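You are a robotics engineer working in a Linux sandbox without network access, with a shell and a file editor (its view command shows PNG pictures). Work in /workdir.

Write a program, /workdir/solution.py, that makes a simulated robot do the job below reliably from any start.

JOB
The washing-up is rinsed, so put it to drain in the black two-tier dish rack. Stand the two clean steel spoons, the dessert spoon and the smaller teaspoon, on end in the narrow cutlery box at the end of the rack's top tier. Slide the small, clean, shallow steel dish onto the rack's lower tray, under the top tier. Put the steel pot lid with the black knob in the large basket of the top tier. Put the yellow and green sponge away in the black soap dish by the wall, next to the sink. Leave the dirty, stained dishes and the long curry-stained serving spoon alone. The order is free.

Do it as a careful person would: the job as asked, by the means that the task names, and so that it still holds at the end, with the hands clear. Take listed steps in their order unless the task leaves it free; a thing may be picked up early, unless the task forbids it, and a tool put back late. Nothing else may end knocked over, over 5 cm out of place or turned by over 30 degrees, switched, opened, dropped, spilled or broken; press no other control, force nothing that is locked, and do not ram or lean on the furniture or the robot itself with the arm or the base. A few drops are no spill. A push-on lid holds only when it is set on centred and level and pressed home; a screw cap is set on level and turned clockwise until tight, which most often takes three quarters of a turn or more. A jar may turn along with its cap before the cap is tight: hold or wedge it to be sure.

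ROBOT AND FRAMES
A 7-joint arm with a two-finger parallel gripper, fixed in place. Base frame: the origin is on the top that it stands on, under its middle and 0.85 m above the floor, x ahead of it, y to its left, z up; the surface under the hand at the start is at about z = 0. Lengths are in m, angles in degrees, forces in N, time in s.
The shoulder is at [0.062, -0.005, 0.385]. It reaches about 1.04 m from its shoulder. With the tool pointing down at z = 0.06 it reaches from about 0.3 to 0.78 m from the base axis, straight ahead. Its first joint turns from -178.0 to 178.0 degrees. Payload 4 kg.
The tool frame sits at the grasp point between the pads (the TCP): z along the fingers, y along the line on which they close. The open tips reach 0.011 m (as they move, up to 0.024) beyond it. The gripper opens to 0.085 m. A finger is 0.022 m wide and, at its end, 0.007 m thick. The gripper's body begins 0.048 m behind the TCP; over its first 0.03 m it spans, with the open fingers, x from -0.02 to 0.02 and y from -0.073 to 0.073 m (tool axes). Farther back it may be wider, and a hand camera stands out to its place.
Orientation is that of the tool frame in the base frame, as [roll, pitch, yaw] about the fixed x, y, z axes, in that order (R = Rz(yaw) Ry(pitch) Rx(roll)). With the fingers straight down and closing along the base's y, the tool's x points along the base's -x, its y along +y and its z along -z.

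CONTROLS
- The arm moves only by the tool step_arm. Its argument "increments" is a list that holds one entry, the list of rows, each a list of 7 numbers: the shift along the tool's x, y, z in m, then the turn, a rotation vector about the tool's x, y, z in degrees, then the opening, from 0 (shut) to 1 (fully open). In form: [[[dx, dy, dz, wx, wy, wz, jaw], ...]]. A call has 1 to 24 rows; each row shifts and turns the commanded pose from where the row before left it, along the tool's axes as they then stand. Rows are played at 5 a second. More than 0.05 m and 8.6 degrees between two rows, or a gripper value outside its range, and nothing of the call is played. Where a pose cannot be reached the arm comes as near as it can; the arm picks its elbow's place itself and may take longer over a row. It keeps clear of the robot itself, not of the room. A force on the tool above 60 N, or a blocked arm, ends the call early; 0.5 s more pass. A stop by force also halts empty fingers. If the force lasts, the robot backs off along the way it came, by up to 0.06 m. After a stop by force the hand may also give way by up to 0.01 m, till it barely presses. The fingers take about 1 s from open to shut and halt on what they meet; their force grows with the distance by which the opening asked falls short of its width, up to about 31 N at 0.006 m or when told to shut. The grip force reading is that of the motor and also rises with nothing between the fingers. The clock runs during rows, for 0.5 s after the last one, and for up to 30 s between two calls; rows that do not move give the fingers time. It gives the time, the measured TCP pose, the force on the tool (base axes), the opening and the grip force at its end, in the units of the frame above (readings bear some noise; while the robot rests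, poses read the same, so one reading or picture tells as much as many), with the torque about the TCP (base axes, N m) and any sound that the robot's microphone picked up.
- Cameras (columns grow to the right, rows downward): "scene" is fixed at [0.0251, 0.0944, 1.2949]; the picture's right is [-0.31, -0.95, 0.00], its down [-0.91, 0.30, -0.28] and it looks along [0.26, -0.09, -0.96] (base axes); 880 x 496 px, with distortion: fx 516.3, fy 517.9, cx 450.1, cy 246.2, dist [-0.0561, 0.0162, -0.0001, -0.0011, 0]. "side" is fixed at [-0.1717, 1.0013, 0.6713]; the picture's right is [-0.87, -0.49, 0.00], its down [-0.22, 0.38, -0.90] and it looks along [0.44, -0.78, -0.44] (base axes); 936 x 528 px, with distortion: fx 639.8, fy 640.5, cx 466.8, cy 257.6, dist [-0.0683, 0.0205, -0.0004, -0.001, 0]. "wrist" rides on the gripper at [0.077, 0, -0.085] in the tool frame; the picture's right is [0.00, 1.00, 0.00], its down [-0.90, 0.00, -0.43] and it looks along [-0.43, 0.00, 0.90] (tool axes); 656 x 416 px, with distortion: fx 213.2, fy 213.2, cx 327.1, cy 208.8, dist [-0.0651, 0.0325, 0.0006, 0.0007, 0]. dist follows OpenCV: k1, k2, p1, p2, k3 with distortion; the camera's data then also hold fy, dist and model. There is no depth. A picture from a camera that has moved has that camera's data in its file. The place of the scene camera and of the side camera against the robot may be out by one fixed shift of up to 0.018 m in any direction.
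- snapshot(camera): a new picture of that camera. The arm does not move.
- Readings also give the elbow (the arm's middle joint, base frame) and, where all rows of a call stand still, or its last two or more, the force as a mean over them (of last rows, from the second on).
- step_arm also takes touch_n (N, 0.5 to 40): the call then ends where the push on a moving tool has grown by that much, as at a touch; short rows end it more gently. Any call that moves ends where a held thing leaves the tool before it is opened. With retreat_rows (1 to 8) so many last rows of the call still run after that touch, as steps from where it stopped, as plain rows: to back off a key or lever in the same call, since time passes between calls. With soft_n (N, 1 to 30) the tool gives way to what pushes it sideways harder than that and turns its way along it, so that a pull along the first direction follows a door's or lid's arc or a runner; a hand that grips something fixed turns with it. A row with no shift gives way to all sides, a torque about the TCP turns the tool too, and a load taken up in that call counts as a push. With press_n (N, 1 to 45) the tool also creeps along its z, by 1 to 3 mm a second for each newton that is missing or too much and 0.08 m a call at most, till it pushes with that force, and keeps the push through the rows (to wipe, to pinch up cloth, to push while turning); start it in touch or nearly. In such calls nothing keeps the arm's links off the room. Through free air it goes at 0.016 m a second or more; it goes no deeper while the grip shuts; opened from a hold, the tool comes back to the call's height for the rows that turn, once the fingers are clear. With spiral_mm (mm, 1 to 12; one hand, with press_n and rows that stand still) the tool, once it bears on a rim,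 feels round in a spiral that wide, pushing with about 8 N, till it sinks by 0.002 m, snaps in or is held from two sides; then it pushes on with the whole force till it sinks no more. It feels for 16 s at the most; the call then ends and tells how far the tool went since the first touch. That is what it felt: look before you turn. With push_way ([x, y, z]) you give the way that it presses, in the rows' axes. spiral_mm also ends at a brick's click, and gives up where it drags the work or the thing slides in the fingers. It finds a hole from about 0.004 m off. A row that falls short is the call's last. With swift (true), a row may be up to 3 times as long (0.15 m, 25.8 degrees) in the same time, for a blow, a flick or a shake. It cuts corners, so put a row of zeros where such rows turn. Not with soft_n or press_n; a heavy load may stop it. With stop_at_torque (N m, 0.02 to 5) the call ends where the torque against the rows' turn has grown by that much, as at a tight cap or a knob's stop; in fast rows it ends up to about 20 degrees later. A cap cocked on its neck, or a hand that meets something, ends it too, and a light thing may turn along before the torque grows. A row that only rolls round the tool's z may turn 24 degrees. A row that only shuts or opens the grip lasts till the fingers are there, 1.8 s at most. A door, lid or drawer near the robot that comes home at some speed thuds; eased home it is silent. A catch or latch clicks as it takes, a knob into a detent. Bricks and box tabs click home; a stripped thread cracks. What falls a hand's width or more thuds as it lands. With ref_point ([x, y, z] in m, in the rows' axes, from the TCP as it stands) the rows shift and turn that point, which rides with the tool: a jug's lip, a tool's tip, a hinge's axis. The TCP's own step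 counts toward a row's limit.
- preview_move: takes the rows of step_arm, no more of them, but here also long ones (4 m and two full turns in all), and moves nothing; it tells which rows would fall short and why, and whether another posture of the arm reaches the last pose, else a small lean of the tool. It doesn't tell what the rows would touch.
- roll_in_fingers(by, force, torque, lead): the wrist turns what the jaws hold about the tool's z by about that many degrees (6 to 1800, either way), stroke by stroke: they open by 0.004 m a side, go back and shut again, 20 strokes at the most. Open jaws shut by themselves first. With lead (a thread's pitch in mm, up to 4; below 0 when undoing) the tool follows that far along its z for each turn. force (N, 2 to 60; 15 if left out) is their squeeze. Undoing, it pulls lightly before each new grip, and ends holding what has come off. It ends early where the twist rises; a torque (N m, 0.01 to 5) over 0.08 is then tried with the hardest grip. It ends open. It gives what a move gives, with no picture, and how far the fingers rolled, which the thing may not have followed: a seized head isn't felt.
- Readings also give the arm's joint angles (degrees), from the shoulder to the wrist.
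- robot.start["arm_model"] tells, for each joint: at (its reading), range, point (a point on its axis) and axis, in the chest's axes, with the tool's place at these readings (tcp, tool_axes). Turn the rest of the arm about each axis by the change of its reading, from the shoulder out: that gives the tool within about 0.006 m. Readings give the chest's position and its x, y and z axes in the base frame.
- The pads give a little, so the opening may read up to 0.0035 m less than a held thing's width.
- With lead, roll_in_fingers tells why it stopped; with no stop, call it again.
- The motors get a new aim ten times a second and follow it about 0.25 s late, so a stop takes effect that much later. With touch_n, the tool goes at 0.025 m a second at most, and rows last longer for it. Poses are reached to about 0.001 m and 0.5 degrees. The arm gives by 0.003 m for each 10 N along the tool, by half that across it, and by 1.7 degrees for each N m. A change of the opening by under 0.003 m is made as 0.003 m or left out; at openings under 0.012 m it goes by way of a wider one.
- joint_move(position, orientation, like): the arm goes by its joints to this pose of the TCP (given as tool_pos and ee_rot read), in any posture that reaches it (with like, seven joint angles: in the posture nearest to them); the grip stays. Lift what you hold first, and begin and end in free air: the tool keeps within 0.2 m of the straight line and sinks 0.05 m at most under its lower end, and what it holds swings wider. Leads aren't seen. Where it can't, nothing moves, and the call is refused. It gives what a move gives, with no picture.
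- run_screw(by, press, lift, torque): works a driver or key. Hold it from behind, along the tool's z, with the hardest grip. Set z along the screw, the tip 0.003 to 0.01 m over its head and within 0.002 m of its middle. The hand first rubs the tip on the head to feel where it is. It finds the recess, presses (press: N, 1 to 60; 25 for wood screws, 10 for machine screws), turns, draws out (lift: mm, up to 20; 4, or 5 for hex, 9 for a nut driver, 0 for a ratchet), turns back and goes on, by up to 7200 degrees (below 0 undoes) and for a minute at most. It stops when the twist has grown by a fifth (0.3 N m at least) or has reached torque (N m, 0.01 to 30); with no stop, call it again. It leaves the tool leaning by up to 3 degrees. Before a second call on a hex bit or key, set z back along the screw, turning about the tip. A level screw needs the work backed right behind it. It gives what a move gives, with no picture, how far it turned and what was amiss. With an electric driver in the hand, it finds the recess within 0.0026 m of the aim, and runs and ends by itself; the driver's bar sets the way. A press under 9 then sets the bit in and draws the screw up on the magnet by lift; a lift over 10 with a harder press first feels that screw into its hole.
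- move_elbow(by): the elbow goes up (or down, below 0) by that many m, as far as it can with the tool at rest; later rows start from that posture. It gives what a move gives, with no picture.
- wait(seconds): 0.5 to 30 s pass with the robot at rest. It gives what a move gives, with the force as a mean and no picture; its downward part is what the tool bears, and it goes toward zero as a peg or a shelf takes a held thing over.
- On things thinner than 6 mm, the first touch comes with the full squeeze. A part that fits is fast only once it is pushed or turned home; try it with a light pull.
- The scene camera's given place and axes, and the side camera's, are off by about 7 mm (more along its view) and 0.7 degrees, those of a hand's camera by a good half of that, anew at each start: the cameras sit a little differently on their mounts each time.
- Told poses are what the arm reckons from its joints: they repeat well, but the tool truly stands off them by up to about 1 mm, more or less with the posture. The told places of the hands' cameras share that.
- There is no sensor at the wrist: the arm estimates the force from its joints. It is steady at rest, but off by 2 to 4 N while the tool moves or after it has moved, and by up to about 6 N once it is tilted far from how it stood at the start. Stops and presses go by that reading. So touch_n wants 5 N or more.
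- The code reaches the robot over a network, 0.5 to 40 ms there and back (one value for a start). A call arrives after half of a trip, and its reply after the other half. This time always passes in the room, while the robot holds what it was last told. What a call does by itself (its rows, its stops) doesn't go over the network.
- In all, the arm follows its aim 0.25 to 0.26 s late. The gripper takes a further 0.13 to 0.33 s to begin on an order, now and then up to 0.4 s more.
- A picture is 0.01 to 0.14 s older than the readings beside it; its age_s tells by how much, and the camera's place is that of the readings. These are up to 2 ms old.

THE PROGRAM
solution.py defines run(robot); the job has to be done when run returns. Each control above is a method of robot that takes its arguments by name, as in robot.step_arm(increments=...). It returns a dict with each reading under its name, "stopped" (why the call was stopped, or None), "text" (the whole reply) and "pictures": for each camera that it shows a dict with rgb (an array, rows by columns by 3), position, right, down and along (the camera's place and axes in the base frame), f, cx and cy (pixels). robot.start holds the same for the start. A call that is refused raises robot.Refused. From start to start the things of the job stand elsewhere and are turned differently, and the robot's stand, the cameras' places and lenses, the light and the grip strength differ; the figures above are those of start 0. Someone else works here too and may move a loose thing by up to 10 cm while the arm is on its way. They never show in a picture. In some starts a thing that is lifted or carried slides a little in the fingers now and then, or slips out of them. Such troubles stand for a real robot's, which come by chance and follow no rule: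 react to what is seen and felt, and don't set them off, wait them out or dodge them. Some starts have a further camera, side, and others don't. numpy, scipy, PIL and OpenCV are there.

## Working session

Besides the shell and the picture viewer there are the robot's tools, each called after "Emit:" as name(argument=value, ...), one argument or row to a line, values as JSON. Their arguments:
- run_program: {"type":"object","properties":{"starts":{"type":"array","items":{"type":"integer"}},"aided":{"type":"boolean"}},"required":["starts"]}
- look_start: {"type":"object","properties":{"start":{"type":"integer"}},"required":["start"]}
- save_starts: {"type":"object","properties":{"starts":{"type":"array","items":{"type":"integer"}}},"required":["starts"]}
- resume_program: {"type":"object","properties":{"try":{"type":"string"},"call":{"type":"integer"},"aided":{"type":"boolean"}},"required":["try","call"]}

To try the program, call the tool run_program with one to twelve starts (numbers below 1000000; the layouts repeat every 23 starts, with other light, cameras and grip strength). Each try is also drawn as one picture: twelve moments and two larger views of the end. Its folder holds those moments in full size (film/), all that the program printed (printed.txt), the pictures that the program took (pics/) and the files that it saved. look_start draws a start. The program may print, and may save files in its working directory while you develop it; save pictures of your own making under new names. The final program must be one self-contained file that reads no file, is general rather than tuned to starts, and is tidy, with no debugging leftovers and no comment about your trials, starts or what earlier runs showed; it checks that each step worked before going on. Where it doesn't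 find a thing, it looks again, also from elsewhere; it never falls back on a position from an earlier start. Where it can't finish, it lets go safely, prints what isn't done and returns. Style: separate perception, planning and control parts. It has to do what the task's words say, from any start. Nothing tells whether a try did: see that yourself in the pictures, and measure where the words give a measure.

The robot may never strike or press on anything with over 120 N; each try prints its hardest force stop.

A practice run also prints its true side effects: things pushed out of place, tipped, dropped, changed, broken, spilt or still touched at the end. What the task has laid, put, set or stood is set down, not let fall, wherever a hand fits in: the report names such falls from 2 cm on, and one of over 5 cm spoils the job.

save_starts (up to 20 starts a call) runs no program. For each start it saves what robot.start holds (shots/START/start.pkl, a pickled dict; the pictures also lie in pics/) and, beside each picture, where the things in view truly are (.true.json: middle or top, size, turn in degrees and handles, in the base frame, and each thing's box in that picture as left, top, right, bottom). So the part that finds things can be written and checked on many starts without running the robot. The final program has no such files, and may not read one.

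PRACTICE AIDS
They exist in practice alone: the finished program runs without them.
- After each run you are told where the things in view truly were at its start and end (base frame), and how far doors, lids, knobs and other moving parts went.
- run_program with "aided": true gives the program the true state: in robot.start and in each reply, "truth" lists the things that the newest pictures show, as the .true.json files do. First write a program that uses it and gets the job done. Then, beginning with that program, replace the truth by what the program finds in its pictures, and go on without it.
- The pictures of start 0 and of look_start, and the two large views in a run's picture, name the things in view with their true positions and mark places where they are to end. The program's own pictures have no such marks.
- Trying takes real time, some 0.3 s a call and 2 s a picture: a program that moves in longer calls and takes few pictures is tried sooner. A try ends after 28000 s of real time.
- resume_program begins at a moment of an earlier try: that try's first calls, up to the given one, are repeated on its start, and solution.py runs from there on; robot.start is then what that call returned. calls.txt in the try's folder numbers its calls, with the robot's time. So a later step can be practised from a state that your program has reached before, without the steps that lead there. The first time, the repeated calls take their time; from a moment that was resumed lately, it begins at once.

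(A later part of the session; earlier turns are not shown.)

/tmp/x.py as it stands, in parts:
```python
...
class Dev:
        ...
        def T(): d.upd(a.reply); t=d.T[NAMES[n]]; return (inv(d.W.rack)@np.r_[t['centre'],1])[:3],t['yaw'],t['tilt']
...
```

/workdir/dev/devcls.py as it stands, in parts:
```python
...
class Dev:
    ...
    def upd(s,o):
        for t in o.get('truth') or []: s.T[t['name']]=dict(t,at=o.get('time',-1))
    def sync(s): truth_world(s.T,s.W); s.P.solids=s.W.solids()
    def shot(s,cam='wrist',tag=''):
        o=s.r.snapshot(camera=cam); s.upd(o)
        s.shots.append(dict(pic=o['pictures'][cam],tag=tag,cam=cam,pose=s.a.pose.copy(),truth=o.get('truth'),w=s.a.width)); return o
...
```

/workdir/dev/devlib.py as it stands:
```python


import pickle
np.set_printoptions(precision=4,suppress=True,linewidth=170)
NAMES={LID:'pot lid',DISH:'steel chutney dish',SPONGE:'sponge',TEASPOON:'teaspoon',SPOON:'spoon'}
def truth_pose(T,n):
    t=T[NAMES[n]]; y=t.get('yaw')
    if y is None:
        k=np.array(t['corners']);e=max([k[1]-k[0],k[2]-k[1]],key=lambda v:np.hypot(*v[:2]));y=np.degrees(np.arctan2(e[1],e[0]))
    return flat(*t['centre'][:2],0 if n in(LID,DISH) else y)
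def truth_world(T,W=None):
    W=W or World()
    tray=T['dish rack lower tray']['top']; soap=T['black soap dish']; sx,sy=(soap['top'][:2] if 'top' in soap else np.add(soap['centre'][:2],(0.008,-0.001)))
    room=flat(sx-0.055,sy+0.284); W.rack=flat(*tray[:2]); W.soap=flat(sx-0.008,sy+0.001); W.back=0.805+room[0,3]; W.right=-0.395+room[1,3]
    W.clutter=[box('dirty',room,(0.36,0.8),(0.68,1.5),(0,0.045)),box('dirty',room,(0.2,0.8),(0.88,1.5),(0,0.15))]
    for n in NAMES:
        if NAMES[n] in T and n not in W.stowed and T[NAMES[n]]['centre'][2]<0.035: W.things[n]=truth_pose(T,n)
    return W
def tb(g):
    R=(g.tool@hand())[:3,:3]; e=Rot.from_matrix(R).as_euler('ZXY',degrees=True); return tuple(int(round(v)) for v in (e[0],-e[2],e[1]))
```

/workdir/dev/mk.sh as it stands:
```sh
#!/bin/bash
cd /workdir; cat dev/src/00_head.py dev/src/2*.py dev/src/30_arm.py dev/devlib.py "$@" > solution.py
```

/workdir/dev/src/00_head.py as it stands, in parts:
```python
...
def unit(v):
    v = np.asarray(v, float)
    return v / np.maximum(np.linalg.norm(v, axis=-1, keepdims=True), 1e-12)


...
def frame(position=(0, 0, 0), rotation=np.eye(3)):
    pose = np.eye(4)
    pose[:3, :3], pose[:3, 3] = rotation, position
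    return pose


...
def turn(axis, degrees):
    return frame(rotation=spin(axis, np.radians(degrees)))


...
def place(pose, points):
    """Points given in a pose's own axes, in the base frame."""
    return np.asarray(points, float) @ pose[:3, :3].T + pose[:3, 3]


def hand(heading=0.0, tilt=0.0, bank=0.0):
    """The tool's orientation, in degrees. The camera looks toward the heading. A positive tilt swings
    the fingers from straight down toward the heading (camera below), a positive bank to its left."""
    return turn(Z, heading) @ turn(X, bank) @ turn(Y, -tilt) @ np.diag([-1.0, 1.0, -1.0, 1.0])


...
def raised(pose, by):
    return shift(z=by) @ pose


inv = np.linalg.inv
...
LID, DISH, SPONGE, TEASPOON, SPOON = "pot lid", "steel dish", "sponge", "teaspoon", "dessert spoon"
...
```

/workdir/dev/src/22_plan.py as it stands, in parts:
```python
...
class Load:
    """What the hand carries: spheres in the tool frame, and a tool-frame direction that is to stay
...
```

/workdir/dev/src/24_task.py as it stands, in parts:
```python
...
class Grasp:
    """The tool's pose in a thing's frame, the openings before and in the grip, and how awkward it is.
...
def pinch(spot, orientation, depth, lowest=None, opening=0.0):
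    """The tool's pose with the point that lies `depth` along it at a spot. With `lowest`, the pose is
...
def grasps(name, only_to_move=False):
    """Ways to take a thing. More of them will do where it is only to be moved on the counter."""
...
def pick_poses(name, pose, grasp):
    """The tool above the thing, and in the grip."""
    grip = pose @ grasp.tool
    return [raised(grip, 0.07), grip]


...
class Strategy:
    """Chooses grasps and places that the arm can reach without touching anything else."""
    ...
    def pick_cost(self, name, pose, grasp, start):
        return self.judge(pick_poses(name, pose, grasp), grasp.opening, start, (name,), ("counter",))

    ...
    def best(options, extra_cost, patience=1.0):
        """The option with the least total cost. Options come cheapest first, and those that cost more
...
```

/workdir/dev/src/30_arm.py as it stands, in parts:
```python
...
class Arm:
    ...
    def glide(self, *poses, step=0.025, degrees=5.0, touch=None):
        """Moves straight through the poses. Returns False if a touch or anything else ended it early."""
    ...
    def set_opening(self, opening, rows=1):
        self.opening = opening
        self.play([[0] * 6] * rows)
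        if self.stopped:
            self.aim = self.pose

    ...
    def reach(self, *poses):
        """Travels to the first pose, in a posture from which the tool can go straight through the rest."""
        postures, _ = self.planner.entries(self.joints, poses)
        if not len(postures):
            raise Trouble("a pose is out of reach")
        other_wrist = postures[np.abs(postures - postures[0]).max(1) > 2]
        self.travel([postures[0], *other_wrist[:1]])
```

Emit:
run_program(
  starts=[1,2,3,4,5,6],
  aided=true,
)

```text
start 1: the program ran to its end; ended at 280 s after 142 calls; force stops 0; side effects: none; picture: runs/023_start1/film.png
truly, at the start (base frame, m): spoon middle [0.204, 0.287, 0.009], turned -82.0 degrees; dish rack cutlery box top [0.543, -0.011, 0.179], turned 180.0 degrees; teaspoon middle [0.392, 0.43, 0.007], turned 38.0 degrees; steel chutney dish middle [0.107, 0.415, 0.015], turned 7.0 degrees; dish rack lower tray top [0.543, -0.188, 0.033], turned 180.0 degrees; pot lid middle [0.481, 0.235, 0.028], turned 98.0 degrees; dish rack top basket top [0.543, -0.236, 0.179], turned 180.0 degrees; sponge middle [0.527, 0.518, 0.016]; black soap dish top [0.005, -0.334, 0.004], turned 180.0 degrees; canister middle [0.6, 0.38, 0.773], turned -97.0 degrees
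truly, at the end (base frame, m): spoon middle [0.521, 0.035, 0.271], turned -89.0 degrees; dish rack cutlery box top [0.543, -0.011, 0.179], turned 180.0 degrees; teaspoon middle [0.45, 0.033, 0.247], turned -89.0 degrees; steel chutney dish middle [0.472, -0.33, 0.048], turned 150.0 degrees; dish rack lower tray top [0.543, -0.188, 0.033], turned 180.0 degrees; pot lid middle [0.543, -0.235, 0.25], turned 38.0 degrees; dish rack top basket top [0.543, -0.236, 0.179], turned 180.0 degrees; sponge middle [0.037, -0.333, 0.032]; black soap dish top [0.005, -0.334, 0.004], turned 180.0 degrees; dish rack middle [0.543, -0.188, 0.138], turned 180.0 degrees
truly, parts that move: sink wall socket switch turns from -7 (shut) to 7 (open) degrees: -7 at the start, -7 to -7 on the way, -7 at the end; left tap handle turns from 0 (shut) to 90 (open) degrees: 0 at the start, 0 to 0 on the way, 0 at the end
lt None  
  swing   t166 w0.0376 inhand [ 2  0 10] at [0.187, -0.339, 0.132] yaw None tilt None  
  swing   t168 w0.0376 inhand [ 2  0 10] at [0.037, -0.333, 0.091] yaw None tilt None  
  near    t171 w0.0376 inhand [ 2  1 10] at [0.037, -0.334, 0.038] yaw None tilt None  
  touch   t173 w0.0376 inhand [2 1 8] at [0.037, -0.334, 0.032] yaw None tilt None stopped in row 8: the force on the tool changed by as much a 
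   dz 0.0039
  open    t176 w0.0851 inhand [2 0 9] at [0.037, -0.333, 0.032] yaw None tilt None  
  after   t178 w0.0851 inhand [ 2  0 54] at [0.037, -0.333, 0.032] yaw None tilt None  
teaspoon grasp (180, -30, 0) 
  at      t195 w0.0221 inhand [38  0 44] at [0.392, 0.43, 0.007] yaw 38.0 tilt 0 stopped in row 7: the force on the tool changed by as much a 
  shut    t197 w0.0091 inhand [37  0 44] at [0.392, 0.43, 0.007] yaw 37.0 tilt 1  
  lifted  t198 w0.0091 inhand [38 -1 43] at [0.391, 0.429, 0.078] yaw 37.0 tilt 2  
  swing   t202 w0.0091 inhand [38  0 44] at [0.393, 0.344, 0.069] yaw 69.0 tilt 34  
  swing   t206 w0.0091 inhand [37  0 43] at [0.614, 0.074, 0.372] yaw 4.0 tilt 94  
  swing   t208 w0.0091 inhand [38  0 44] at [0.45, 0.013, 0.372] yaw -87.0 tilt 104  
  near    t213 w0.0091 inhand [38  0 44] at [0.45, 0.025, 0.259] yaw -87.0 tilt 104  
  touch   t215 w0.0091 inhand [38  0 44] at [0.45, 0.025, 0.251] yaw -87.0 tilt 104  
   dz 0.003
  open    t217 w0.0216 inhand [44  0 37] at [0.45, 0.033, 0.247] yaw -89.0 tilt 107  
  after   t219 w0.0216 inhand [44  0 83] at [0.45, 0.033, 0.247] yaw -89.0 tilt 107  
dessert spoon grasp (180, -30, 0) 
  at      t236 w0.0216 inhand [29  0 37] at [0.204, 0.287, 0.009] yaw -82.0 tilt 0 stopped in row 7: the force on the tool changed by as much a 
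  shut    t238 w0.0109 inhand [29  0 37] at [0.204, 0.287, 0.009] yaw -82.0 tilt 0  
  lifted  t239 w0.0109 inhand [29  0 37] at [0.203, 0.287, 0.079] yaw -82.0 tilt 0  
  swing   t251 w0.0109 inhand [30 -1 36] at [0.508, 0.117, 0.405] yaw -14.0 tilt 93  
  swing   t253 w0.0109 inhand [30 -1 37] at [0.521, 0.017, 0.396] yaw -91.0 tilt 104  
  near    t258 w0.0109 inhand [30 -1 37] at [0.521, 0.029, 0.283] yaw -90.0 tilt 104  
  touch   t261 w0.0109 inhand [30 -1 37] at [0.521, 0.029, 0.272] yaw -90.0 tilt 104 stopped in row 12: the force on the tool changed by as much  
   dz 0.0006
  open    t263 w0.0224 inhand [33 -1 32] at [0.521, 0.035, 0.271] yaw -89.0 tilt 107  
  after   t265 w0.0224 inhand [33 -2 77] at [0.521, 0.035, 0.271] yaw -89.0 tilt 107

start 2: the program ran to its end; ended at 430 s after 237 calls; force stops 0; side effects: sponge was dropped, not set down; sponge was let fall 5 cm into its place; picture: runs/023_start2/film.png
truly, at the start (base frame, m): spoon middle [0.265, 0.311, 0.009], turned -170.0 degrees; dish rack cutlery box top [0.578, 0.039, 0.179], turned 180.0 degrees; teaspoon middle [0.445, 0.543, 0.007], turned -128.0 degrees; steel chutney dish middle [0.283, 0.497, 0.015], turned -37.0 degrees; dish rack lower tray top [0.578, -0.138, 0.033], turned 180.0 degrees; pot lid middle [0.682, 0.297, 0.028], turned 60.0 degrees; dish rack top basket top [0.578, -0.186, 0.179], turned 180.0 degrees; sponge middle [0.71, 0.607, 0.016]; black soap dish top [0.055, -0.284, 0.004], turned 180.0 degrees; sink wall socket switch middle [0.276, -0.39, 0.31], turned to -7.0 degrees (shut -7.0, open 7.0); dish rack middle [0.578, -0.138, 0.138], turned 180.0 degrees; hand grater middle [0.11, -0.392, 0.47], turned 180.0 degrees
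truly, at the end (base frame, m): spoon middle [0.557, 0.085, 0.271], turned -89.0 degrees; dish rack cutlery box top [0.578, 0.039, 0.179], turned 180.0 degrees; teaspoon middle [0.485, 0.08, 0.245], turned -90.0 degrees; steel chutney dish middle [0.507, -0.177, 0.048], turned -161.0 degrees; dish rack lower tray top [0.578, -0.138, 0.033], turned 180.0 degrees; pot lid middle [0.578, -0.186, 0.25], turned 1.0 degrees; sponge middle [0.284, 0.459, 0.016]; black soap dish top [0.055, -0.284, 0.004], turned 180.0 degrees; dish rack middle [0.578, -0.138, 0.138], turned 180.0 degrees; sink wall socket switch middle [0.276, -0.39, 0.31], turned to -7.0 degrees (shut -7.0, open 7.0)
truly, parts that move: sink wall socket switch turns from -7 (shut) to 7 (open) degrees: -7 at the start, -7 to -7 on the way, -7 at the end; left tap handle turns from 0 (shut) to 90 (open) degrees: 0 at the start, 0 to 0 on the way, 0 at the end
0.445, 0.008] yaw 153.0 tilt 176  
  lifted  t343 w0.0087 inhand [38  0 43] at [0.475, 0.444, 0.078] yaw 153.0 tilt 176  
  swing   t352 w0.0087 inhand [38  0 44] at [0.555, 0.136, 0.386] yaw -78.0 tilt 77  
  swing   t354 w0.0087 inhand [39  0 43] at [0.484, 0.064, 0.371] yaw -91.0 tilt 73  
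  near    t359 w0.0087 inhand [39  0 43] at [0.485, 0.076, 0.259] yaw -91.0 tilt 73  
  touch   t361 w0.0087 inhand [39  0 44] at [0.485, 0.075, 0.25] yaw -91.0 tilt 73  
   dz 0.003
  open    t363 w0.0217 inhand [45  0 41] at [0.485, 0.08, 0.245] yaw -90.0 tilt 73  
  after   t364 w0.0217 inhand [45  1 85] at [0.485, 0.08, 0.245] yaw -90.0 tilt 73  
dessert spoon grasp (180, -30, 0) 
  at      t378 w0.0217 inhand [29  0 37] at [0.265, 0.311, 0.009] yaw -170.0 tilt 0 stopped in row 8: the force on the tool changed by as much a 
  shut    t380 w0.0109 inhand [29  0 37] at [0.265, 0.311, 0.009] yaw -170.0 tilt 0  
  lifted  t381 w0.0000 inhand [-29  -2  84] at [0.291, 0.313, 0.009] yaw -170.0 tilt 0 stopped in row 5: the held thing left the tool; the commande 
TROUBLE lost | time: 381.4 tool_pos: [0.3083, 0.318, 0.0963] ee_rot: [180.0, -30.3, -170.3] wrist_force: [-2.9, 0.6, -1.5] torque: [-0.04, -0.19, 0.05] grip_width: 0.0 gripper_force: 31.7 joint angles: [37.3, 56.2, -5.3, 88.8, -12.4, 61.9, 156.9] elbow: [0.3408, 0.2071, 0.6189] joints allow a turn about the tool's
  lies    t383 w0.0508 inhand [-28  -2  85] at [0.291, 0.313, 0.009] yaw -170.0 tilt 0  
dessert spoon grasp (180, -30, 0) 
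  at      t390 w0.0217 inhand [30  0 38] at [0.291, 0.313, 0.009] yaw -170.0 tilt 0 stopped in row 7: the force on the tool changed by as much a 
  shut    t391 w0.0109 inhand [29  0 38] at [0.291, 0.313, 0.009] yaw -171.0 tilt 0  
  lifted  t393 w0.0109 inhand [30  0 38] at [0.289, 0.313, 0.078] yaw -170.0 tilt 0  
  swing   t401 w0.0109 inhand [30  0 38] at [0.495, 0.212, 0.285] yaw -155.0 tilt 92  
  swing   t403 w0.0109 inhand [30  0 38] at [0.583, 0.13, 0.4] yaw -74.0 tilt 100  
  swing   t404 w0.0109 inhand [29  0 38] at [0.557, 0.066, 0.396] yaw -89.0 tilt 104  
  near    t409 w0.0109 inhand [29  0 37] at [0.557, 0.079, 0.284] yaw -89.0 tilt 104  
  touch   t412 w0.0109 inhand [30  0 37] at [0.557, 0.079, 0.272] yaw -89.0 tilt 104 stopped in row 11: the force on the tool changed by as much  
   dz 0.0001
  open    t415 w0.0223 inhand [33  0 33] at [0.557, 0.085, 0.271] yaw -89.0 tilt 107  
  after   t416 w0.0223 inhand [33  0 77] at [0.557, 0.085, 0.271] yaw -89.0 tilt 107

start 3: the program ran to its end; ended at 357 s after 222 calls; force stops 0; side effects: none; picture: runs/023_start3/film.png
truly, at the start (base frame, m): spoon middle [0.34, 0.257, 0.009], turned 115.0 degrees; dish rack cutlery box top [0.596, 0.039, 0.179], turned 180.0 degrees; teaspoon middle [0.405, 0.576, 0.007], turned -50.0 degrees; steel chutney dish middle [0.223, 0.499, 0.015], turned 28.0 degrees; dish rack lower tray top [0.596, -0.138, 0.033], turned 180.0 degrees; pot lid middle [0.557, 0.323, 0.028], turned -24.0 degrees; dish rack top basket top [0.596, -0.186, 0.179], turned 180.0 degrees; sponge middle [0.556, 0.569, 0.016]; black soap dish top [0.055, -0.284, 0.004], turned 180.0 degrees; canister middle [0.65, 0.43, 0.773], turned -97.0 degrees
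truly, at the end (base frame, m): spoon middle [0.573, 0.09, 0.265], turned -87.0 degrees; dish rack cutlery box top [0.596, 0.039, 0.179], turned 180.0 degrees; teaspoon middle [0.403, 0.581, 0.007], turned -56.0 degrees; steel chutney dish middle [0.526, -0.197, 0.048], turned -121.0 degrees; dish rack lower tray top [0.596, -0.138, 0.033], turned 180.0 degrees; pot lid middle [0.596, -0.186, 0.25], turned -84.0 degrees; sponge middle [0.084, -0.283, 0.032]; black soap dish top [0.055, -0.284, 0.004], turned 180.0 degrees; dish rack middle [0.596, -0.138, 0.138], turned 180.0 degrees; sink wall socket switch middle [0.276, -0.39, 0.31], turned to -7.0 degrees (shut -7.0, open 7.0)
truly, parts that move: sink wall socket switch turns from -7 (shut) to 7 (open) degrees: -7 at the start, -7 to -7 on the way, -7 at the end; left tap handle turns from 0 (shut) to 90 (open) degrees: 0 at the start, 0 to 0 on the way, 0 at the end
.225, 0.079] yaw 144.0 tilt 18  
  swing   t273 w0.0091 inhand [20 -1 15] at [0.344, 0.249, 0.069] yaw 175.0 tilt 17  
  near    t276 w0.0091 inhand [20 -1 15] at [0.344, 0.249, 0.021] yaw 175.0 tilt 18  
  touch   t279 w0.0091 inhand [20 -1 15] at [0.344, 0.249, 0.009] yaw 175.0 tilt 18 stopped in row 11: the force on the tool changed by as much  
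   dz -0.0002
  open    t281 w0.0217 inhand [20 -1 16] at [0.344, 0.249, 0.009] yaw 175.0 tilt 17  
  after   t283 w0.0217 inhand [19 -1 61] at [0.344, 0.249, 0.009] yaw 175.0 tilt 17  
dessert spoon grasp (180, -30, 0) 
  at      t293 w0.0220 inhand [29  0 37] at [0.344, 0.249, 0.009] yaw 175.0 tilt 17 stopped in row 8: the force on the tool changed by as much a 
  shut    t294 w0.0103 inhand [29 -1 37] at [0.344, 0.248, 0.009] yaw 177.0 tilt 17  
  lifted  t296 w0.0103 inhand [30 -1 38] at [0.343, 0.248, 0.078] yaw 178.0 tilt 18  
  swing   t300 w0.0103 inhand [29 -1 37] at [0.647, 0.39, 0.18] yaw 141.0 tilt 55  
REFUSED it found no way there; nothing moved [ 41.  44.  16.  92. 119. -14.  11.] [47. 31. 17. 97. 83. 41. 35.]
  swing   t303 w0.0103 inhand [29 -1 37] at [0.544, 0.463, 0.161] yaw 125.0 tilt 22  
TROUBLE the held thing left the tool; the commanded pose is now the measured one | 
  lies    t306 w0.0502 inhand [-104  -72  136] at [0.581, 0.442, 0.01] yaw 146.0 tilt 177  
dessert spoon grasp (180, -20, 6) 
  at      t316 w0.0220 inhand [32  0 31] at [0.581, 0.442, 0.01] yaw 146.0 tilt 177 stopped in row 8: the force on the tool changed by as much a 
  shut    t317 w0.0106 inhand [33  0 30] at [0.581, 0.442, 0.01] yaw 145.0 tilt 177  
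  lifted  t319 w0.0106 inhand [33  1 30] at [0.581, 0.442, 0.081] yaw 146.0 tilt 177  
REFUSED it found no way there; nothing moved [ 30.  76.   8.  32. 151. -79. -53.] [  56.   63.    9.   94.  -15. -112.  -73.]
  swing   t324 w0.0106 inhand [33  0 31] at [0.671, 0.596, 0.081] yaw 137.0 tilt 131  
  swing   t328 w0.0106 inhand [33  0 32] at [0.706, 0.413, 0.274] yaw 36.0 tilt 76  
  swing   t333 w0.0106 inhand [33 -1 32] at [0.574, 0.067, 0.395] yaw -88.0 tilt 75  
  near    t338 w0.0106 inhand [33  0 31] at [0.575, 0.08, 0.283] yaw -88.0 tilt 75  
  touch   t341 w0.0106 inhand [33  0 32] at [0.575, 0.08, 0.269] yaw -88.0 tilt 74 stopped in row 12: the force on the tool changed by as much  
   dz -0.0019
  open    t343 w0.0220 inhand [39 -1 21] at [0.573, 0.09, 0.265] yaw -87.0 tilt 67  
  after   t345 w0.0220 inhand [39  0 66] at [0.573, 0.09, 0.265] yaw -87.0 tilt 67

start 4: the program ran to its end; ended at 309 s after 162 calls; force stops 0; side effects: none; picture: runs/023_start4/film.png
truly, at the start (base frame, m): spoon middle [0.522, 0.418, 0.009], turned -165.0 degrees; dish rack cutlery box top [0.586, 0.039, 0.179], turned 180.0 degrees; teaspoon middle [0.488, 0.561, 0.007], turned 111.0 degrees; steel chutney dish middle [0.214, 0.362, 0.015], turned -94.0 degrees; dish rack lower tray top [0.586, -0.138, 0.033], turned 180.0 degrees; pot lid middle [0.649, 0.245, 0.028], turned -94.0 degrees; dish rack top basket top [0.586, -0.186, 0.179], turned 180.0 degrees; sponge middle [0.644, 0.574, 0.016]; black soap dish top [0.055, -0.284, 0.004], turned 180.0 degrees
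truly, at the end (base frame, m): spoon middle [0.565, 0.086, 0.271], turned -89.0 degrees; dish rack cutlery box top [0.586, 0.039, 0.179], turned -180.0 degrees; teaspoon middle [0.491, 0.083, 0.246], turned -85.0 degrees; steel chutney dish middle [0.515, -0.198, 0.048], turned 103.0 degrees; dish rack lower tray top [0.586, -0.138, 0.033], turned -180.0 degrees; pot lid middle [0.586, -0.186, 0.25], turned -124.0 degrees; sponge middle [0.085, -0.283, 0.032]; dish rack middle [0.586, -0.138, 0.138], turned -180.0 degrees; sink wall socket switch middle [0.276, -0.39, 0.31], turned to -7.0 degrees (shut -7.0, open 7.0)
truly, parts that move: sink wall socket switch turns from -7 (shut) to 7 (open) degrees: -7 at the start, -7 to -7 on the way, -7 at the end; left tap handle turns from 0 (shut) to 90 (open) degrees: 0 at the start, 0 to 0 on the way, 0 at the end
 at [0.711, 0.379, 0.533] yaw -34.0 tilt 141  
  swing   t205 w0.0092 inhand [37 -1 45] at [0.659, 0.111, 0.506] yaw -63.0 tilt 138  
  swing   t208 w0.0092 inhand [37 -1 45] at [0.492, 0.062, 0.372] yaw -90.0 tilt 104  
  near    t213 w0.0092 inhand [37 -1 44] at [0.492, 0.075, 0.26] yaw -90.0 tilt 104  
  touch   t215 w0.0092 inhand [37 -1 44] at [0.493, 0.074, 0.251] yaw -91.0 tilt 104  
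   dz 0.0028
  open    t217 w0.0216 inhand [45 -3 37] at [0.491, 0.083, 0.246] yaw -85.0 tilt 108  
  after   t219 w0.0216 inhand [45 -1 82] at [0.491, 0.083, 0.246] yaw -85.0 tilt 108  
dessert spoon grasp (180, 0, 0) stage
  at      t232 w0.0216 inhand [19  0 15] at [0.522, 0.418, 0.009] yaw -165.0 tilt 0 stopped in row 8: the force on the tool changed by as much a 
  shut    t233 w0.0092 inhand [18  1 15] at [0.522, 0.418, 0.009] yaw -165.0 tilt 0  
  lifted  t235 w0.0092 inhand [19  0 15] at [0.522, 0.418, 0.079] yaw -166.0 tilt 1  
  swing   t237 w0.0092 inhand [18  0 16] at [0.475, 0.445, 0.069] yaw 164.0 tilt 0  
  near    t240 w0.0092 inhand [18  1 15] at [0.476, 0.445, 0.021] yaw 164.0 tilt 0  
  touch   t243 w0.0092 inhand [18  0 15] at [0.476, 0.445, 0.009] yaw 164.0 tilt 0 stopped in row 11: the force on the tool changed by as much  
   dz -0.0002
  open    t245 w0.0216 inhand [18  0 16] at [0.476, 0.445, 0.009] yaw 164.0 tilt 0  
  after   t247 w0.0216 inhand [18  1 61] at [0.476, 0.445, 0.009] yaw 164.0 tilt 0  
dessert spoon grasp (180, -30, 0) 
REFUSED it found no way there; nothing moved [ 46.  76. -18.  49. -93. -70. -84.] [ 56.  87. -15.  33. -30. -87. -91.]
  at      t263 w0.0220 inhand [30  0 37] at [0.476, 0.445, 0.009] yaw 164.0 tilt 0 stopped in row 8: the force on the tool changed by as much a 
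  shut    t265 w0.0108 inhand [30  0 37] at [0.476, 0.445, 0.009] yaw 164.0 tilt 0  
  lifted  t266 w0.0108 inhand [29 -1 37] at [0.476, 0.445, 0.08] yaw 164.0 tilt 0  
  swing   t272 w0.0108 inhand [29  0 37] at [0.557, 0.254, 0.416] yaw -125.0 tilt 93  
  swing   t274 w0.0108 inhand [29  0 37] at [0.565, 0.066, 0.396] yaw -90.0 tilt 104  
  near    t279 w0.0108 inhand [29  0 37] at [0.565, 0.079, 0.284] yaw -90.0 tilt 104  
  touch   t282 w0.0108 inhand [29  0 37] at [0.565, 0.079, 0.272] yaw -89.0 tilt 104 stopped in row 11: the force on the tool changed by as much  
   dz -0.0006
  open    t285 w0.0224 inhand [33  0 31] at [0.565, 0.086, 0.271] yaw -89.0 tilt 107  
  after   t286 w0.0224 inhand [32  0 76] at [0.565, 0.086, 0.271] yaw -89.0 tilt 107

start 5: the program ran to its end; ended at 290 s after 158 calls; force stops 0; side effects: teaspoon was dropped, not set down; picture: runs/023_start5/film.png
truly, at the start (base frame, m): spoon middle [0.423, 0.254, 0.009], turned 88.0 degrees; dish rack cutlery box top [0.593, 0.039, 0.179], turned 180.0 degrees; teaspoon middle [0.506, 0.472, 0.007], turned 26.0 degrees; steel chutney dish middle [0.298, 0.511, 0.015], turned 156.0 degrees; dish rack lower tray top [0.593, -0.138, 0.033], turned 180.0 degrees; pot lid middle [0.583, 0.251, 0.028], turned -89.0 degrees; dish rack top basket top [0.593, -0.186, 0.179], turned 180.0 degrees; sponge middle [0.451, 0.595, 0.016]; black soap dish top [0.055, -0.284, 0.004], turned 180.0 degrees; canister middle [0.65, 0.43, 0.773], turned -97.0 degrees
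truly, at the end (base frame, m): spoon middle [0.572, 0.085, 0.271], turned -90.0 degrees; dish rack cutlery box top [0.593, 0.039, 0.179], turned -180.0 degrees; teaspoon middle [0.537, 0.718, 0.021], turned -144.0 degrees; steel chutney dish middle [0.523, -0.198, 0.048], turned 34.0 degrees; dish rack lower tray top [0.593, -0.138, 0.033], turned -180.0 degrees; pot lid middle [0.589, -0.189, 0.25], turned -150.0 degrees; sponge middle [0.085, -0.283, 0.032]; black soap dish top [0.055, -0.284, 0.004], turned 180.0 degrees; dish rack middle [0.593, -0.138, 0.138], turned -180.0 degrees; sink wall socket switch middle [0.276, -0.39, 0.31], turned to -7.0 degrees (shut -7.0, open 7.0)
truly, parts that move: sink wall socket switch turns from -7 (shut) to 7 (open) degrees: -7 at the start, -7 to -7 on the way, -7 at the end; left tap handle turns from 0 (shut) to 90 (open) degrees: 0 at the start, 0 to 0 on the way, 0 at the end
6, 0.472, 0.007] yaw 26.0 tilt 0 stopped in row 8: the force on the tool changed by as much a 
  shut    t205 w0.0092 inhand [38  0 44] at [0.506, 0.472, 0.007] yaw 26.0 tilt 0  
  lifted  t206 w0.0092 inhand [38  0 44] at [0.506, 0.472, 0.078] yaw 26.0 tilt 0  
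REFUSED it found no way there; nothing moved [  54.   51.   -3.  104.   96.   17. -121.] [56. 49. 14. 70. 60. 87. 22.]
  swing   t212 w0.0092 inhand [38 -1 44] at [0.514, 0.609, 0.215] yaw -10.0 tilt 63  
TROUBLE the held thing left the tool; the commanded pose is now the measured one | 
  lies    t216 w0.0495 inhand [ 34 190 239] at [0.537, 0.718, 0.021] yaw -144.0 tilt 16  
TROUBLE no plan | 
  lies    t217 w0.0495 inhand [ 34 190 239] at [0.537, 0.718, 0.021] yaw -144.0 tilt 16  
dessert spoon grasp (180, -20, 6) 
  at      t229 w0.0215 inhand [32  0 32] at [0.423, 0.254, 0.009] yaw 88.0 tilt 0 stopped in row 8: the force on the tool changed by as much a 
  shut    t231 w0.0109 inhand [32  0 32] at [0.423, 0.254, 0.009] yaw 88.0 tilt 1  
  lifted  t232 w0.0109 inhand [31  0 32] at [0.424, 0.254, 0.079] yaw 88.0 tilt 0  
REFUSED it found no way there; nothing moved [ 15.  43.  -5. 126.  83. -13. -13.] [ 29.  22. -43. 118.  42.  43. -25.]
TROUBLE the held thing left the tool; the commanded pose is now the measured one | 
  lies    t241 w0.0505 inhand [-43  16 138] at [0.475, 0.344, 0.009] yaw 55.0 tilt 0  
dessert spoon grasp (180, -30, 0) 
  at      t250 w0.0224 inhand [29  0 37] at [0.475, 0.344, 0.009] yaw 55.0 tilt 0 stopped in row 8: the force on the tool changed by as much a 
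  shut    t252 w0.0106 inhand [29  0 37] at [0.475, 0.344, 0.009] yaw 55.0 tilt 1  
  lifted  t253 w0.0106 inhand [29  1 38] at [0.475, 0.343, 0.078] yaw 55.0 tilt 1  
  swing   t258 w0.0106 inhand [28  1 37] at [0.507, 0.244, 0.078] yaw 72.0 tilt 37  
  swing   t261 w0.0106 inhand [28  0 38] at [0.587, 0.18, 0.192] yaw 67.0 tilt 73  
  swing   t264 w0.0106 inhand [28  0 38] at [0.575, 0.154, 0.413] yaw -78.0 tilt 103  
  swing   t265 w0.0106 inhand [28  0 38] at [0.572, 0.065, 0.397] yaw -90.0 tilt 104  
  near    t270 w0.0106 inhand [28 -1 38] at [0.571, 0.079, 0.285] yaw -90.0 tilt 104  
  touch   t273 w0.0106 inhand [29  0 38] at [0.572, 0.079, 0.272] yaw -90.0 tilt 104 stopped in row 13: the force on the tool changed by as much  
   dz -0.0007
  open    t276 w0.0224 inhand [32  0 32] at [0.572, 0.085, 0.271] yaw -90.0 tilt 108  
  after   t278 w0.0224 inhand [31  1 77] at [0.572, 0.085, 0.271] yaw -90.0 tilt 108

start 6: the program ran to its end; ended at 326 s after 170 calls; force stops 0; side effects: none; picture: runs/023_start6/film.png
truly, at the start (base frame, m): spoon middle [0.299, 0.195, 0.009], turned 15.0 degrees; dish rack cutlery box top [0.582, -0.011, 0.179], turned 180.0 degrees; teaspoon middle [0.453, 0.427, 0.007], turned 155.0 degrees; steel chutney dish middle [0.297, 0.323, 0.015], turned 0.0 degrees; dish rack lower tray top [0.582, -0.188, 0.033], turned 180.0 degrees; pot lid middle [0.602, 0.216, 0.028], turned 81.0 degrees; dish rack top basket top [0.582, -0.236, 0.179], turned 180.0 degrees; sponge middle [0.695, 0.541, 0.016]; black soap dish top [0.055, -0.334, 0.004], turned 180.0 degrees
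truly, at the end (base frame, m): spoon middle [0.56, 0.035, 0.271], turned -89.0 degrees; dish rack cutlery box top [0.582, -0.011, 0.179], turned 180.0 degrees; teaspoon middle [0.486, 0.033, 0.246], turned -85.0 degrees; steel chutney dish middle [0.512, -0.329, 0.048], turned 163.0 degrees; dish rack lower tray top [0.582, -0.188, 0.033], turned 180.0 degrees; pot lid middle [0.582, -0.236, 0.25], turned 51.0 degrees; sponge middle [0.085, -0.331, 0.032]; black soap dish top [0.055, -0.334, 0.004], turned 180.0 degrees; dish rack middle [0.582, -0.188, 0.138], turned 180.0 degrees; sink wall socket switch middle [0.276, -0.44, 0.31], turned to -7.0 degrees (shut -7.0, open 7.0)
truly, parts that move: sink wall socket switch turns from -7 (shut) to 7 (open) degrees: -7 at the start, -7 to -7 on the way, -7 at the end; left tap handle turns from 0 (shut) to 90 (open) degrees: 0 at the start, 0 to 0 on the way, 0 at the end
    t216 w0.0094 inhand [37 -1 45] at [0.453, 0.426, 0.007] yaw 155.0 tilt 0  
  lifted  t217 w0.0094 inhand [37 -1 44] at [0.453, 0.426, 0.077] yaw 155.0 tilt 0  
  swing   t225 w0.0094 inhand [37  0 45] at [0.549, 0.123, 0.409] yaw -85.0 tilt 100  
  swing   t227 w0.0094 inhand [38 -1 44] at [0.488, 0.012, 0.372] yaw -90.0 tilt 104  
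  near    t232 w0.0094 inhand [38 -1 44] at [0.488, 0.025, 0.259] yaw -90.0 tilt 104  
  touch   t234 w0.0094 inhand [38  0 44] at [0.489, 0.024, 0.251] yaw -90.0 tilt 104  
   dz 0.0034
  open    t236 w0.0215 inhand [45 -3 37] at [0.486, 0.033, 0.246] yaw -85.0 tilt 108  
  after   t237 w0.0215 inhand [44 -3 82] at [0.486, 0.033, 0.246] yaw -85.0 tilt 108  
dessert spoon grasp (0, 0, 0) stage
  at      t250 w0.0215 inhand [-19   1  15] at [0.299, 0.195, 0.009] yaw 15.0 tilt 0 stopped in row 6: the force on the tool changed by as much a 
  shut    t252 w0.0097 inhand [-19   1  16] at [0.299, 0.196, 0.009] yaw 15.0 tilt 1  
  lifted  t253 w0.0097 inhand [-19   0  15] at [0.299, 0.195, 0.079] yaw 15.0 tilt 1  
  swing   t258 w0.0097 inhand [-19   0  15] at [0.345, 0.315, 0.069] yaw 15.0 tilt 0  
  near    t260 w0.0097 inhand [-19   0  16] at [0.345, 0.315, 0.02] yaw 15.0 tilt 0  
  touch   t263 w0.0097 inhand [-19   1  16] at [0.345, 0.316, 0.009] yaw 15.0 tilt 0 stopped in row 11: the force on the tool changed by as much  
   dz 0.0004
  open    t266 w0.0215 inhand [-19   1  16] at [0.345, 0.316, 0.009] yaw 15.0 tilt 0  
  after   t267 w0.0215 inhand [-19   1  62] at [0.345, 0.316, 0.009] yaw 15.0 tilt 0  
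dessert spoon grasp (180, -30, 0) 
  at      t282 w0.0218 inhand [29  1 37] at [0.345, 0.316, 0.009] yaw 15.0 tilt 0 stopped in row 6: the force on the tool changed by as much a 
  shut    t284 w0.0109 inhand [29  1 37] at [0.345, 0.316, 0.009] yaw 15.0 tilt 0  
  lifted  t285 w0.0109 inhand [29  0 37] at [0.344, 0.315, 0.079] yaw 15.0 tilt 1  
  swing   t290 w0.0109 inhand [29  0 38] at [0.639, 0.164, 0.322] yaw -92.0 tilt 81  
  swing   t294 w0.0109 inhand [29  0 37] at [0.561, 0.017, 0.396] yaw -90.0 tilt 104  
  near    t299 w0.0109 inhand [30  0 37] at [0.561, 0.029, 0.283] yaw -90.0 tilt 104  
  touch   t302 w0.0109 inhand [29  0 37] at [0.561, 0.029, 0.272] yaw -90.0 tilt 104 stopped in row 11: the force on the tool changed by as much  
   dz -0.0
  open    t305 w0.0222 inhand [33 -1 32] at [0.56, 0.035, 0.271] yaw -89.0 tilt 107  
  after   t307 w0.0222 inhand [32 -1 77] at [0.56, 0.035, 0.271] yaw -89.0 tilt 107
```

```bash
cd /workdir; cat > dev/brief.py <<'EOF'
import sys,re
for f in sys.argv[1:]:
    print('==',f); prev=None; L=open(f).read().split('\n')
    keep=set()
    for i,l in enumerate(L):
        m=re.search(r'inhand \[(.*?)\]',l)
        if re.match('TROUBLE|MOVED',l): keep|={i-1,i,i+1}
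        if 'grasp' in l: keep.add(i); prev=None
        if m and l.split()[0] in ('shut','lifted','swing','near','touch'):
            v=[int(x) for x in m.group(1).split()]
            if prev and max(abs(a-b) for a,b in zip(v,prev))>2: keep|={i-1,i}
            prev=v
    for i in sorted(keep): print(re.sub(r' +',' ',L[i])[:115])
EOF
python dev/brief.py runs/023_start{2,3,5}/printed.txt; cat runs/023_start*/printed.txt | grep REFUSED | cut -c46-
```

```text
== runs/023_start2/printed.txt
pot lid grasp (90, 0, 0) 
steel dish grasp (160, 50, -10) 
 shut t99 w0.0081 inhand [ 15 -39 24] at [0.281, 0.497, 0.015] yaw -34.0 tilt 0 
 lifted t101 w0.0077 inhand [ 18 -37 26] at [0.281, 0.496, 0.082] yaw -34.0 tilt 4 
sponge grasp (15, -45, -12) stage
 shut t154 w0.0372 inhand [-6 -1 18] at [0.714, 0.611, 0.017] yaw None tilt None 
 lifted t156 w0.0363 inhand [-9 -1 22] at [0.715, 0.611, 0.078] yaw None tilt None 
 near t162 w0.0363 inhand [-9 -1 23] at [0.545, 0.515, 0.019] yaw None tilt None 
 touch t164 w0.0369 inhand [-7 -2 20] at [0.546, 0.515, 0.017] yaw None tilt None stopped in row 8: the force on th
sponge grasp (0, 0, 0) 
REFUSED it found no way there; nothing moved [ 53. 32. 24. 90. 45. 20. -87.] [ 49. 31. 69. 111. 88. -16. -90.]
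TROUBLE no free way was found | 
 lies t200 w0.0512 inhand [1 0 8] at [0.698, 0.319, 0.401] yaw None tilt None 
teaspoon grasp (0, 0, 0) stage
 shut t212 w0.0189 inhand [-15 0 21] at [0.445, 0.543, 0.007] yaw -128.0 tilt 0 
 lifted t213 w0.0183 inhand [-13 1 86] at [0.445, 0.542, 0.007] yaw -129.0 tilt 1 
 swing t216 w0.0183 inhand [164 71 77] at [0.445, 0.542, 0.007] yaw -129.0 tilt 1 
 near t219 w0.0183 inhand [164 71 29] at [0.445, 0.542, 0.007] yaw -129.0 tilt 1 
 touch t221 w0.0183 inhand [164 71 19] at [0.445, 0.542, 0.007] yaw -129.0 tilt 1 stopped in row 10: the force on t
teaspoon grasp (0, 0, 0) stage
teaspoon grasp (180, -20, 0) 
 swing t284 w0.0087 inhand [41 0 36] at [0.701, 0.369, 0.454] yaw -33.0 tilt 85 
TROUBLE the held thing left the tool; the commanded pose is now the measured one | 
 lies t288 w0.0505 inhand [-476 198 -130] at [0.611, 0.565, 0.008] yaw -147.0 tilt 176 
teaspoon grasp (0, -15, 0) stage
teaspoon grasp (180, -30, 0) 
dessert spoon grasp (180, -30, 0) 
 shut t380 w0.0109 inhand [29 0 37] at [0.265, 0.311, 0.009] yaw -170.0 tilt 0 
 lifted t381 w0.0000 inhand [-29 -2 84] at [0.291, 0.313, 0.009] yaw -170.0 tilt 0 stopped in row 5: the held thing
TROUBLE lost | time: 381.4 tool_pos: [0.3083, 0.318, 0.0963] ee_rot: [180.0, -30.3, -170.3] wrist_force: [-2.9, 0.6
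 lies t383 w0.0508 inhand [-28 -2 85] at [0.291, 0.313, 0.009] yaw -170.0 tilt 0 
dessert spoon grasp (180, -30, 0) 
== runs/023_start3/printed.txt
pot lid grasp (90, 0, 0) 
steel dish grasp (180, 50, -10) 
 shut t91 w0.0072 inhand [ 15 -38 24] at [0.221, 0.498, 0.015] yaw 30.0 tilt 0 
 lifted t92 w0.0057 inhand [ 20 -36 29] at [0.221, 0.497, 0.078] yaw 29.0 tilt 8 
sponge grasp (0, 15, 0) 
 near t156 w0.0365 inhand [ 0 0 14] at [0.083, -0.283, 0.037] yaw None tilt None 
 touch t158 w0.0369 inhand [-1 0 10] at [0.083, -0.283, 0.032] yaw None tilt None stopped in row 10: the force on t
teaspoon grasp (180, -20, -6) 
 shut t184 w0.0000 inhand [42 0 38] at [0.406, 0.577, 0.007] yaw -52.0 tilt 5 
 lifted t185 w0.0000 inhand [32 1 64] at [0.406, 0.577, 0.007] yaw -52.0 tilt 5 stopped in row 3: the held thing le
TROUBLE lost | time: 185.3 tool_pos: [0.3699, 0.6142, 0.0558] ee_rot: [-173.9, -19.9, -52.0] wrist_force: [1.1, 1.1
 lies t187 w0.0502 inhand [32 1 64] at [0.406, 0.577, 0.007] yaw -52.0 tilt 5 
teaspoon grasp (180, -20, -6) 
 shut t195 w0.0000 inhand [42 0 37] at [0.407, 0.578, 0.007] yaw -54.0 tilt 6 
 lifted t196 w0.0000 inhand [32 1 63] at [0.407, 0.578, 0.007] yaw -54.0 tilt 5 stopped in row 3: the held thing le
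TROUBLE lost | time: 195.9 tool_pos: [0.3723, 0.6159, 0.0548] ee_rot: [-173.8, -19.8, -54.0] wrist_force: [0.8, 1.3
 lies t198 w0.0498 inhand [32 1 63] at [0.407, 0.578, 0.007] yaw -54.0 tilt 5 
teaspoon grasp (180, -20, -6) 
 shut t206 w0.0000 inhand [43 0 38] at [0.408, 0.578, 0.007] yaw -55.0 tilt 5 
 lifted t207 w0.0000 inhand [33 2 64] at [0.408, 0.578, 0.007] yaw -55.0 tilt 5 stopped in row 3: the held thing le
TROUBLE lost | time: 206.6 tool_pos: [0.3746, 0.6191, 0.0555] ee_rot: [-173.4, -20.1, -56.3] wrist_force: [0.5, 1.9
 lies t208 w0.0505 inhand [33 2 64] at [0.408, 0.578, 0.007] yaw -55.0 tilt 5 
teaspoon grasp (180, -20, -6) 
 shut t216 w0.0000 inhand [42 -1 37] at [0.41, 0.579, 0.007] yaw -57.0 tilt 5 
 lifted t217 w0.0000 inhand [34 0 60] at [0.41, 0.579, 0.007] yaw -57.0 tilt 5 stopped in row 2: the held thing lef
TROUBLE lost | time: 217.3 tool_pos: [0.376, 0.6193, 0.0519] ee_rot: [-173.5, -19.9, -57.4] wrist_force: [1.0, 2.3,
 lies t219 w0.0498 inhand [34 0 60] at [0.41, 0.579, 0.007] yaw -57.0 tilt 5 
teaspoon grasp (180, 0, 0) stage
 shut t229 w0.0072 inhand [13 0 17] at [0.41, 0.58, 0.007] yaw -57.0 tilt 4 
 lifted t230 w0.0000 inhand [ 8 4 78] at [0.403, 0.581, 0.007] yaw -56.0 tilt 18 stopped in row 5: the held thing l
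TROUBLE lost | time: 230.1 tool_pos: [0.4019, 0.5902, 0.0854] ee_rot: [179.9, 0.0, -57.3] wrist_force: [0.9, 2.0, -
 lies t232 w0.0505 inhand [ 8 4 79] at [0.403, 0.581, 0.007] yaw -56.0 tilt 18 
dessert spoon grasp (180, -20, 6) 
 shut t246 w0.0106 inhand [32 0 32] at [0.34, 0.257, 0.009] yaw 115.0 tilt 0 
 lifted t247 w0.0000 inhand [ 5 -5 96] at [0.344, 0.254, 0.009] yaw 118.0 tilt 17 stopped in row 5: the held thing 
TROUBLE lost | time: 247.4 tool_pos: [0.356, 0.2186, 0.0979] ee_rot: [173.5, -19.8, 117.2] wrist_force: [2.2, 1.0, 
 lies t250 w0.0502 inhand [ 5 -5 96] at [0.344, 0.254, 0.009] yaw 118.0 tilt 17 
dessert spoon grasp (180, -20, 6) 
 shut t257 w0.0027 inhand [34 -4 25] at [0.34, 0.251, 0.015] yaw 128.0 tilt 84 
 lifted t259 w0.0000 inhand [ -7 -37 89] at [0.326, 0.225, 0.009] yaw 143.0 tilt 17 stopped in row 5: the held thin
TROUBLE lost | time: 258.7 tool_pos: [0.3614, 0.2166, 0.0981] ee_rot: [173.5, -19.9, 120.1] wrist_force: [2.0, 0.3,
 lies t261 w0.0502 inhand [ -7 -37 88] at [0.326, 0.225, 0.009] yaw 143.0 tilt 17 
dessert spoon grasp (180, 0, 0) stage
dessert spoon grasp (180, -30, 0) 
 swing t303 w0.0103 inhand [29 -1 37] at [0.544, 0.463, 0.161] yaw 125.0 tilt 22 
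TROUBLE the held thing left the tool; the commanded pose is now the measured one | 
 lies t306 w0.0502 inhand [-104 -72 136] at [0.581, 0.442, 0.01] yaw 146.0 tilt 177 
dessert spoon grasp (180, -20, 6) 
== runs/023_start5/printed.txt
pot lid grasp (90, 0, 0) 
 swing t65 w0.0380 inhand [ 0 -1 29] at [0.33, 0.188, 0.393] yaw -89.0 tilt 0 
 swing t68 w0.0380 inhand [ 5 0 34] at [0.589, -0.189, 0.339] yaw -150.0 tilt 0 
steel dish grasp (160, 50, -10) 
 shut t92 w0.0076 inhand [ 17 -38 22] at [0.298, 0.51, 0.015] yaw 157.0 tilt 0 
 lifted t93 w0.0069 inhand [ 20 -36 25] at [0.297, 0.508, 0.081] yaw 157.0 tilt 6 
 swing t104 w0.0069 inhand [ 19 -37 25] at [0.444, 0.028, 0.327] yaw 79.0 tilt 9 
 swing t105 w0.0053 inhand [ 23 -36 29] at [0.445, -0.07, 0.327] yaw 62.0 tilt 12 
 near t118 w0.0050 inhand [ 22 -37 29] at [0.522, -0.197, 0.052] yaw 33.0 tilt 6 
 touch t121 w0.0053 inhand [ 19 -39 26] at [0.522, -0.198, 0.049] yaw 33.0 tilt 1 stopped in row 8: the force on th
sponge grasp (180, 0, 0) 
 shut t147 w0.0363 inhand [0 1 8] at [0.452, 0.596, 0.016] yaw None tilt None 
 lifted t148 w0.0370 inhand [ 0 1 11] at [0.451, 0.594, 0.08] yaw None tilt None 
teaspoon grasp (180, -30, 0) 
 swing t212 w0.0092 inhand [38 -1 44] at [0.514, 0.609, 0.215] yaw -10.0 tilt 63 
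TROUBLE the held thing left the tool; the commanded pose is now the measured one | 
 lies t216 w0.0495 inhand [ 34 190 239] at [0.537, 0.718, 0.021] yaw -144.0 tilt 16 
TROUBLE no plan | 
 lies t217 w0.0495 inhand [ 34 190 239] at [0.537, 0.718, 0.021] yaw -144.0 tilt 16 
dessert spoon grasp (180, -20, 6) 
REFUSED it found no way there; nothing moved [ 15. 43. -5. 126. 83. -13. -13.] [ 29. 22. -43. 118. 42. 43. -25.]
TROUBLE the held thing left the tool; the commanded pose is now the measured one | 
 lies t241 w0.0505 inhand [-43 16 138] at [0.475, 0.344, 0.009] yaw 55.0 tilt 0 
dessert spoon grasp (180, -30, 0) 
[ 53.  32.  24.  90.  45.  20. -87.] [  24.    3.   62.  117.  155.  -61. -120.]
[ 53.  32.  24.  90.  45.  20. -87.] [ 56.  37.  85. 124.  71. -44. -71.]
[ 53.  32.  24.  90.  45.  20. -87.] [ 50.  28.  63. 111.  75. -20. -78.]
[ 53.  32.  24.  90.  45.  20. -87.] [ 49.  31.  69. 111.  88. -16. -90.]
[ 63.  61.  32.  53. 120. -37.  19.] [70. 40. 34. 85. 87. 26. 32.]
[ 41.  44.  16.  92. 119. -14.  11.] [47. 31. 17. 97. 83. 41. 35.]
[ 30.  76.   8.  32. 151. -79. -53.] [  56.   63.    9.   94.  -15. -112.  -73.]
[ 38.  65.   5.  65. 135. -51. -76.] [55. 39.  5. 77. 74. 67. 30.]
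[ 46.  76. -18.  49. -93. -70. -84.] [ 56.  87. -15.  33. -30. -87. -91.]
[ 74.  66.  59.  85.  60.  16. -21.] [ 91.  59. 122. 139. 127. -44. -71.]
[  54.   51.   -3.  104.   96.   17. -121.] [56. 49. 14. 70. 60. 87. 22.]
[ 15.  43.  -5. 126.  83. -13. -13.] [ 29.  22. -43. 118.  42.  43. -25.]
[-66.   9.  17. 141. 138. -26.  91.] [-64.  33.  17. 142.  57. -56. 159.]
[-66.   9.  17. 141. 138. -26.  91.] [-27.  37.  29. 134.  49.  13.  46.]
[-66.   9.  17. 141. 138. -26.  91.] [-63.  49.  17. 142.  50. -67. 167.]
[-66.   9.  17. 141. 138. -26.  91.] [ 22.  34.  70. 142.  49.  25.  60.]
[-66.   9.  17. 141. 138. -26.  91.] [-61.  45.  17. 139.  64. -58. 154.]
[-66.   9.  17. 141. 138. -26.  91.] [-40.  27.   7. 132.   0.  30.  84.]
```

```bash
cd /workdir
cat > dev/e11.py <<'EOF'
def run(robot):
    d=Dev(robot); a=d.a; log=open('log.txt','w')
    def st(n): d.upd(a.reply); t=d.T[NAMES[n]]; return np.round(place(inv(a.pose),t['centre'])*1000).astype(int),t
    for n,reps in ((SPOON,8),(LID,3)):
      for k in range(reps):
        d.sync()
        if n not in d.W.things: break
        pose=d.W.things[n]
        gs=[Grasp(pinch((0.012,0,0),hand(h,0),0.02,0.002,0.022),0.026,0) for h in (0,180)] if n==SPOON else grasps(LID)[:12]
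        g=Strategy.best(gs,lambda g:d.S.pick_cost(n,pose,g,a.joints))
        if g is None: print('no grasp',n,file=log); break
        hover,grip=pick_poses(n,pose,g); a.load=Load()
        if k==0 or np.abs(hover-a.aim).max()>0.4: a.reach(hover,grip)
        else: a.glide(hover)
        a.opening=g.opening; a.glide(grip,touch=6); a.set_opening(0,2); v0,t=st(n)
        print(n,k,'shut',a.width,v0,t['tilt'],'t',a.reply['time'],file=log)
        H=raised(hover,0.03); out=unit(H[:3,3]*[1,1,0]); tan=np.cross(Z,out)
        def at(dx,dy,dz,tilt=0): return frame(dx*out+dy*tan+dz*Z)@H@turn(Y,tilt)
        sg=1 if (g.tool[0,0]>0) else -1
        way=[hover,at(0,0,0),at(0,0.08,0),at(0,0.08,0.06,-sg*35*(n==SPOON)),at(0,0,0.06,-sg*35*(n==SPOON)),at(0,-0.03,0.12),at(0,0.06,0.12),at(0,0,0),hover]
        for j,p in enumerate(way):
            a.glide(p,step=0.015,degrees=4); v,t=st(n)
            if np.abs(v-v0).max()>1 or a.width<0.002: print('    ',j,'t',a.reply['time'],'z',a.pose[2,3].round(3),'w',a.width,'d',v-v0,'grav',(-a.pose[2,:3]).round(2),'tilt',t['tilt'],(a.stopped or '')[:45],file=log); v0=v
            if a.width<0.002: break
        else: a.glide(raised(grip,0.02),touch=6); a.glide(raised(grip,-0.005),step=0.003,touch=5)
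        a.set_opening(g.opening,2); a.glide(frame(a.pose[:3,3]+0.05*Z*(a.pose[2,3]<0.09),hover[:3,:3])); d.upd(a.reply)
        if a.reply['time']>d.T[NAMES[n]]['at']+0.1: d.shot('wrist')
    log.close()
EOF
dev/mk.sh dev/devcls.py dev/e11.py; python dev/fake.py 3 2>&1 | tail -3
```

```text
   jm [0.33 0.27 0.1 ] [ 44.  41.  -0. 119.   0.  20.  71.] travel 33
   jm [0.56 0.32 0.13] [33. 55. -0. 73.  0. 52. 57.] travel 46
start 3 cpu 0.6 sim 71
```

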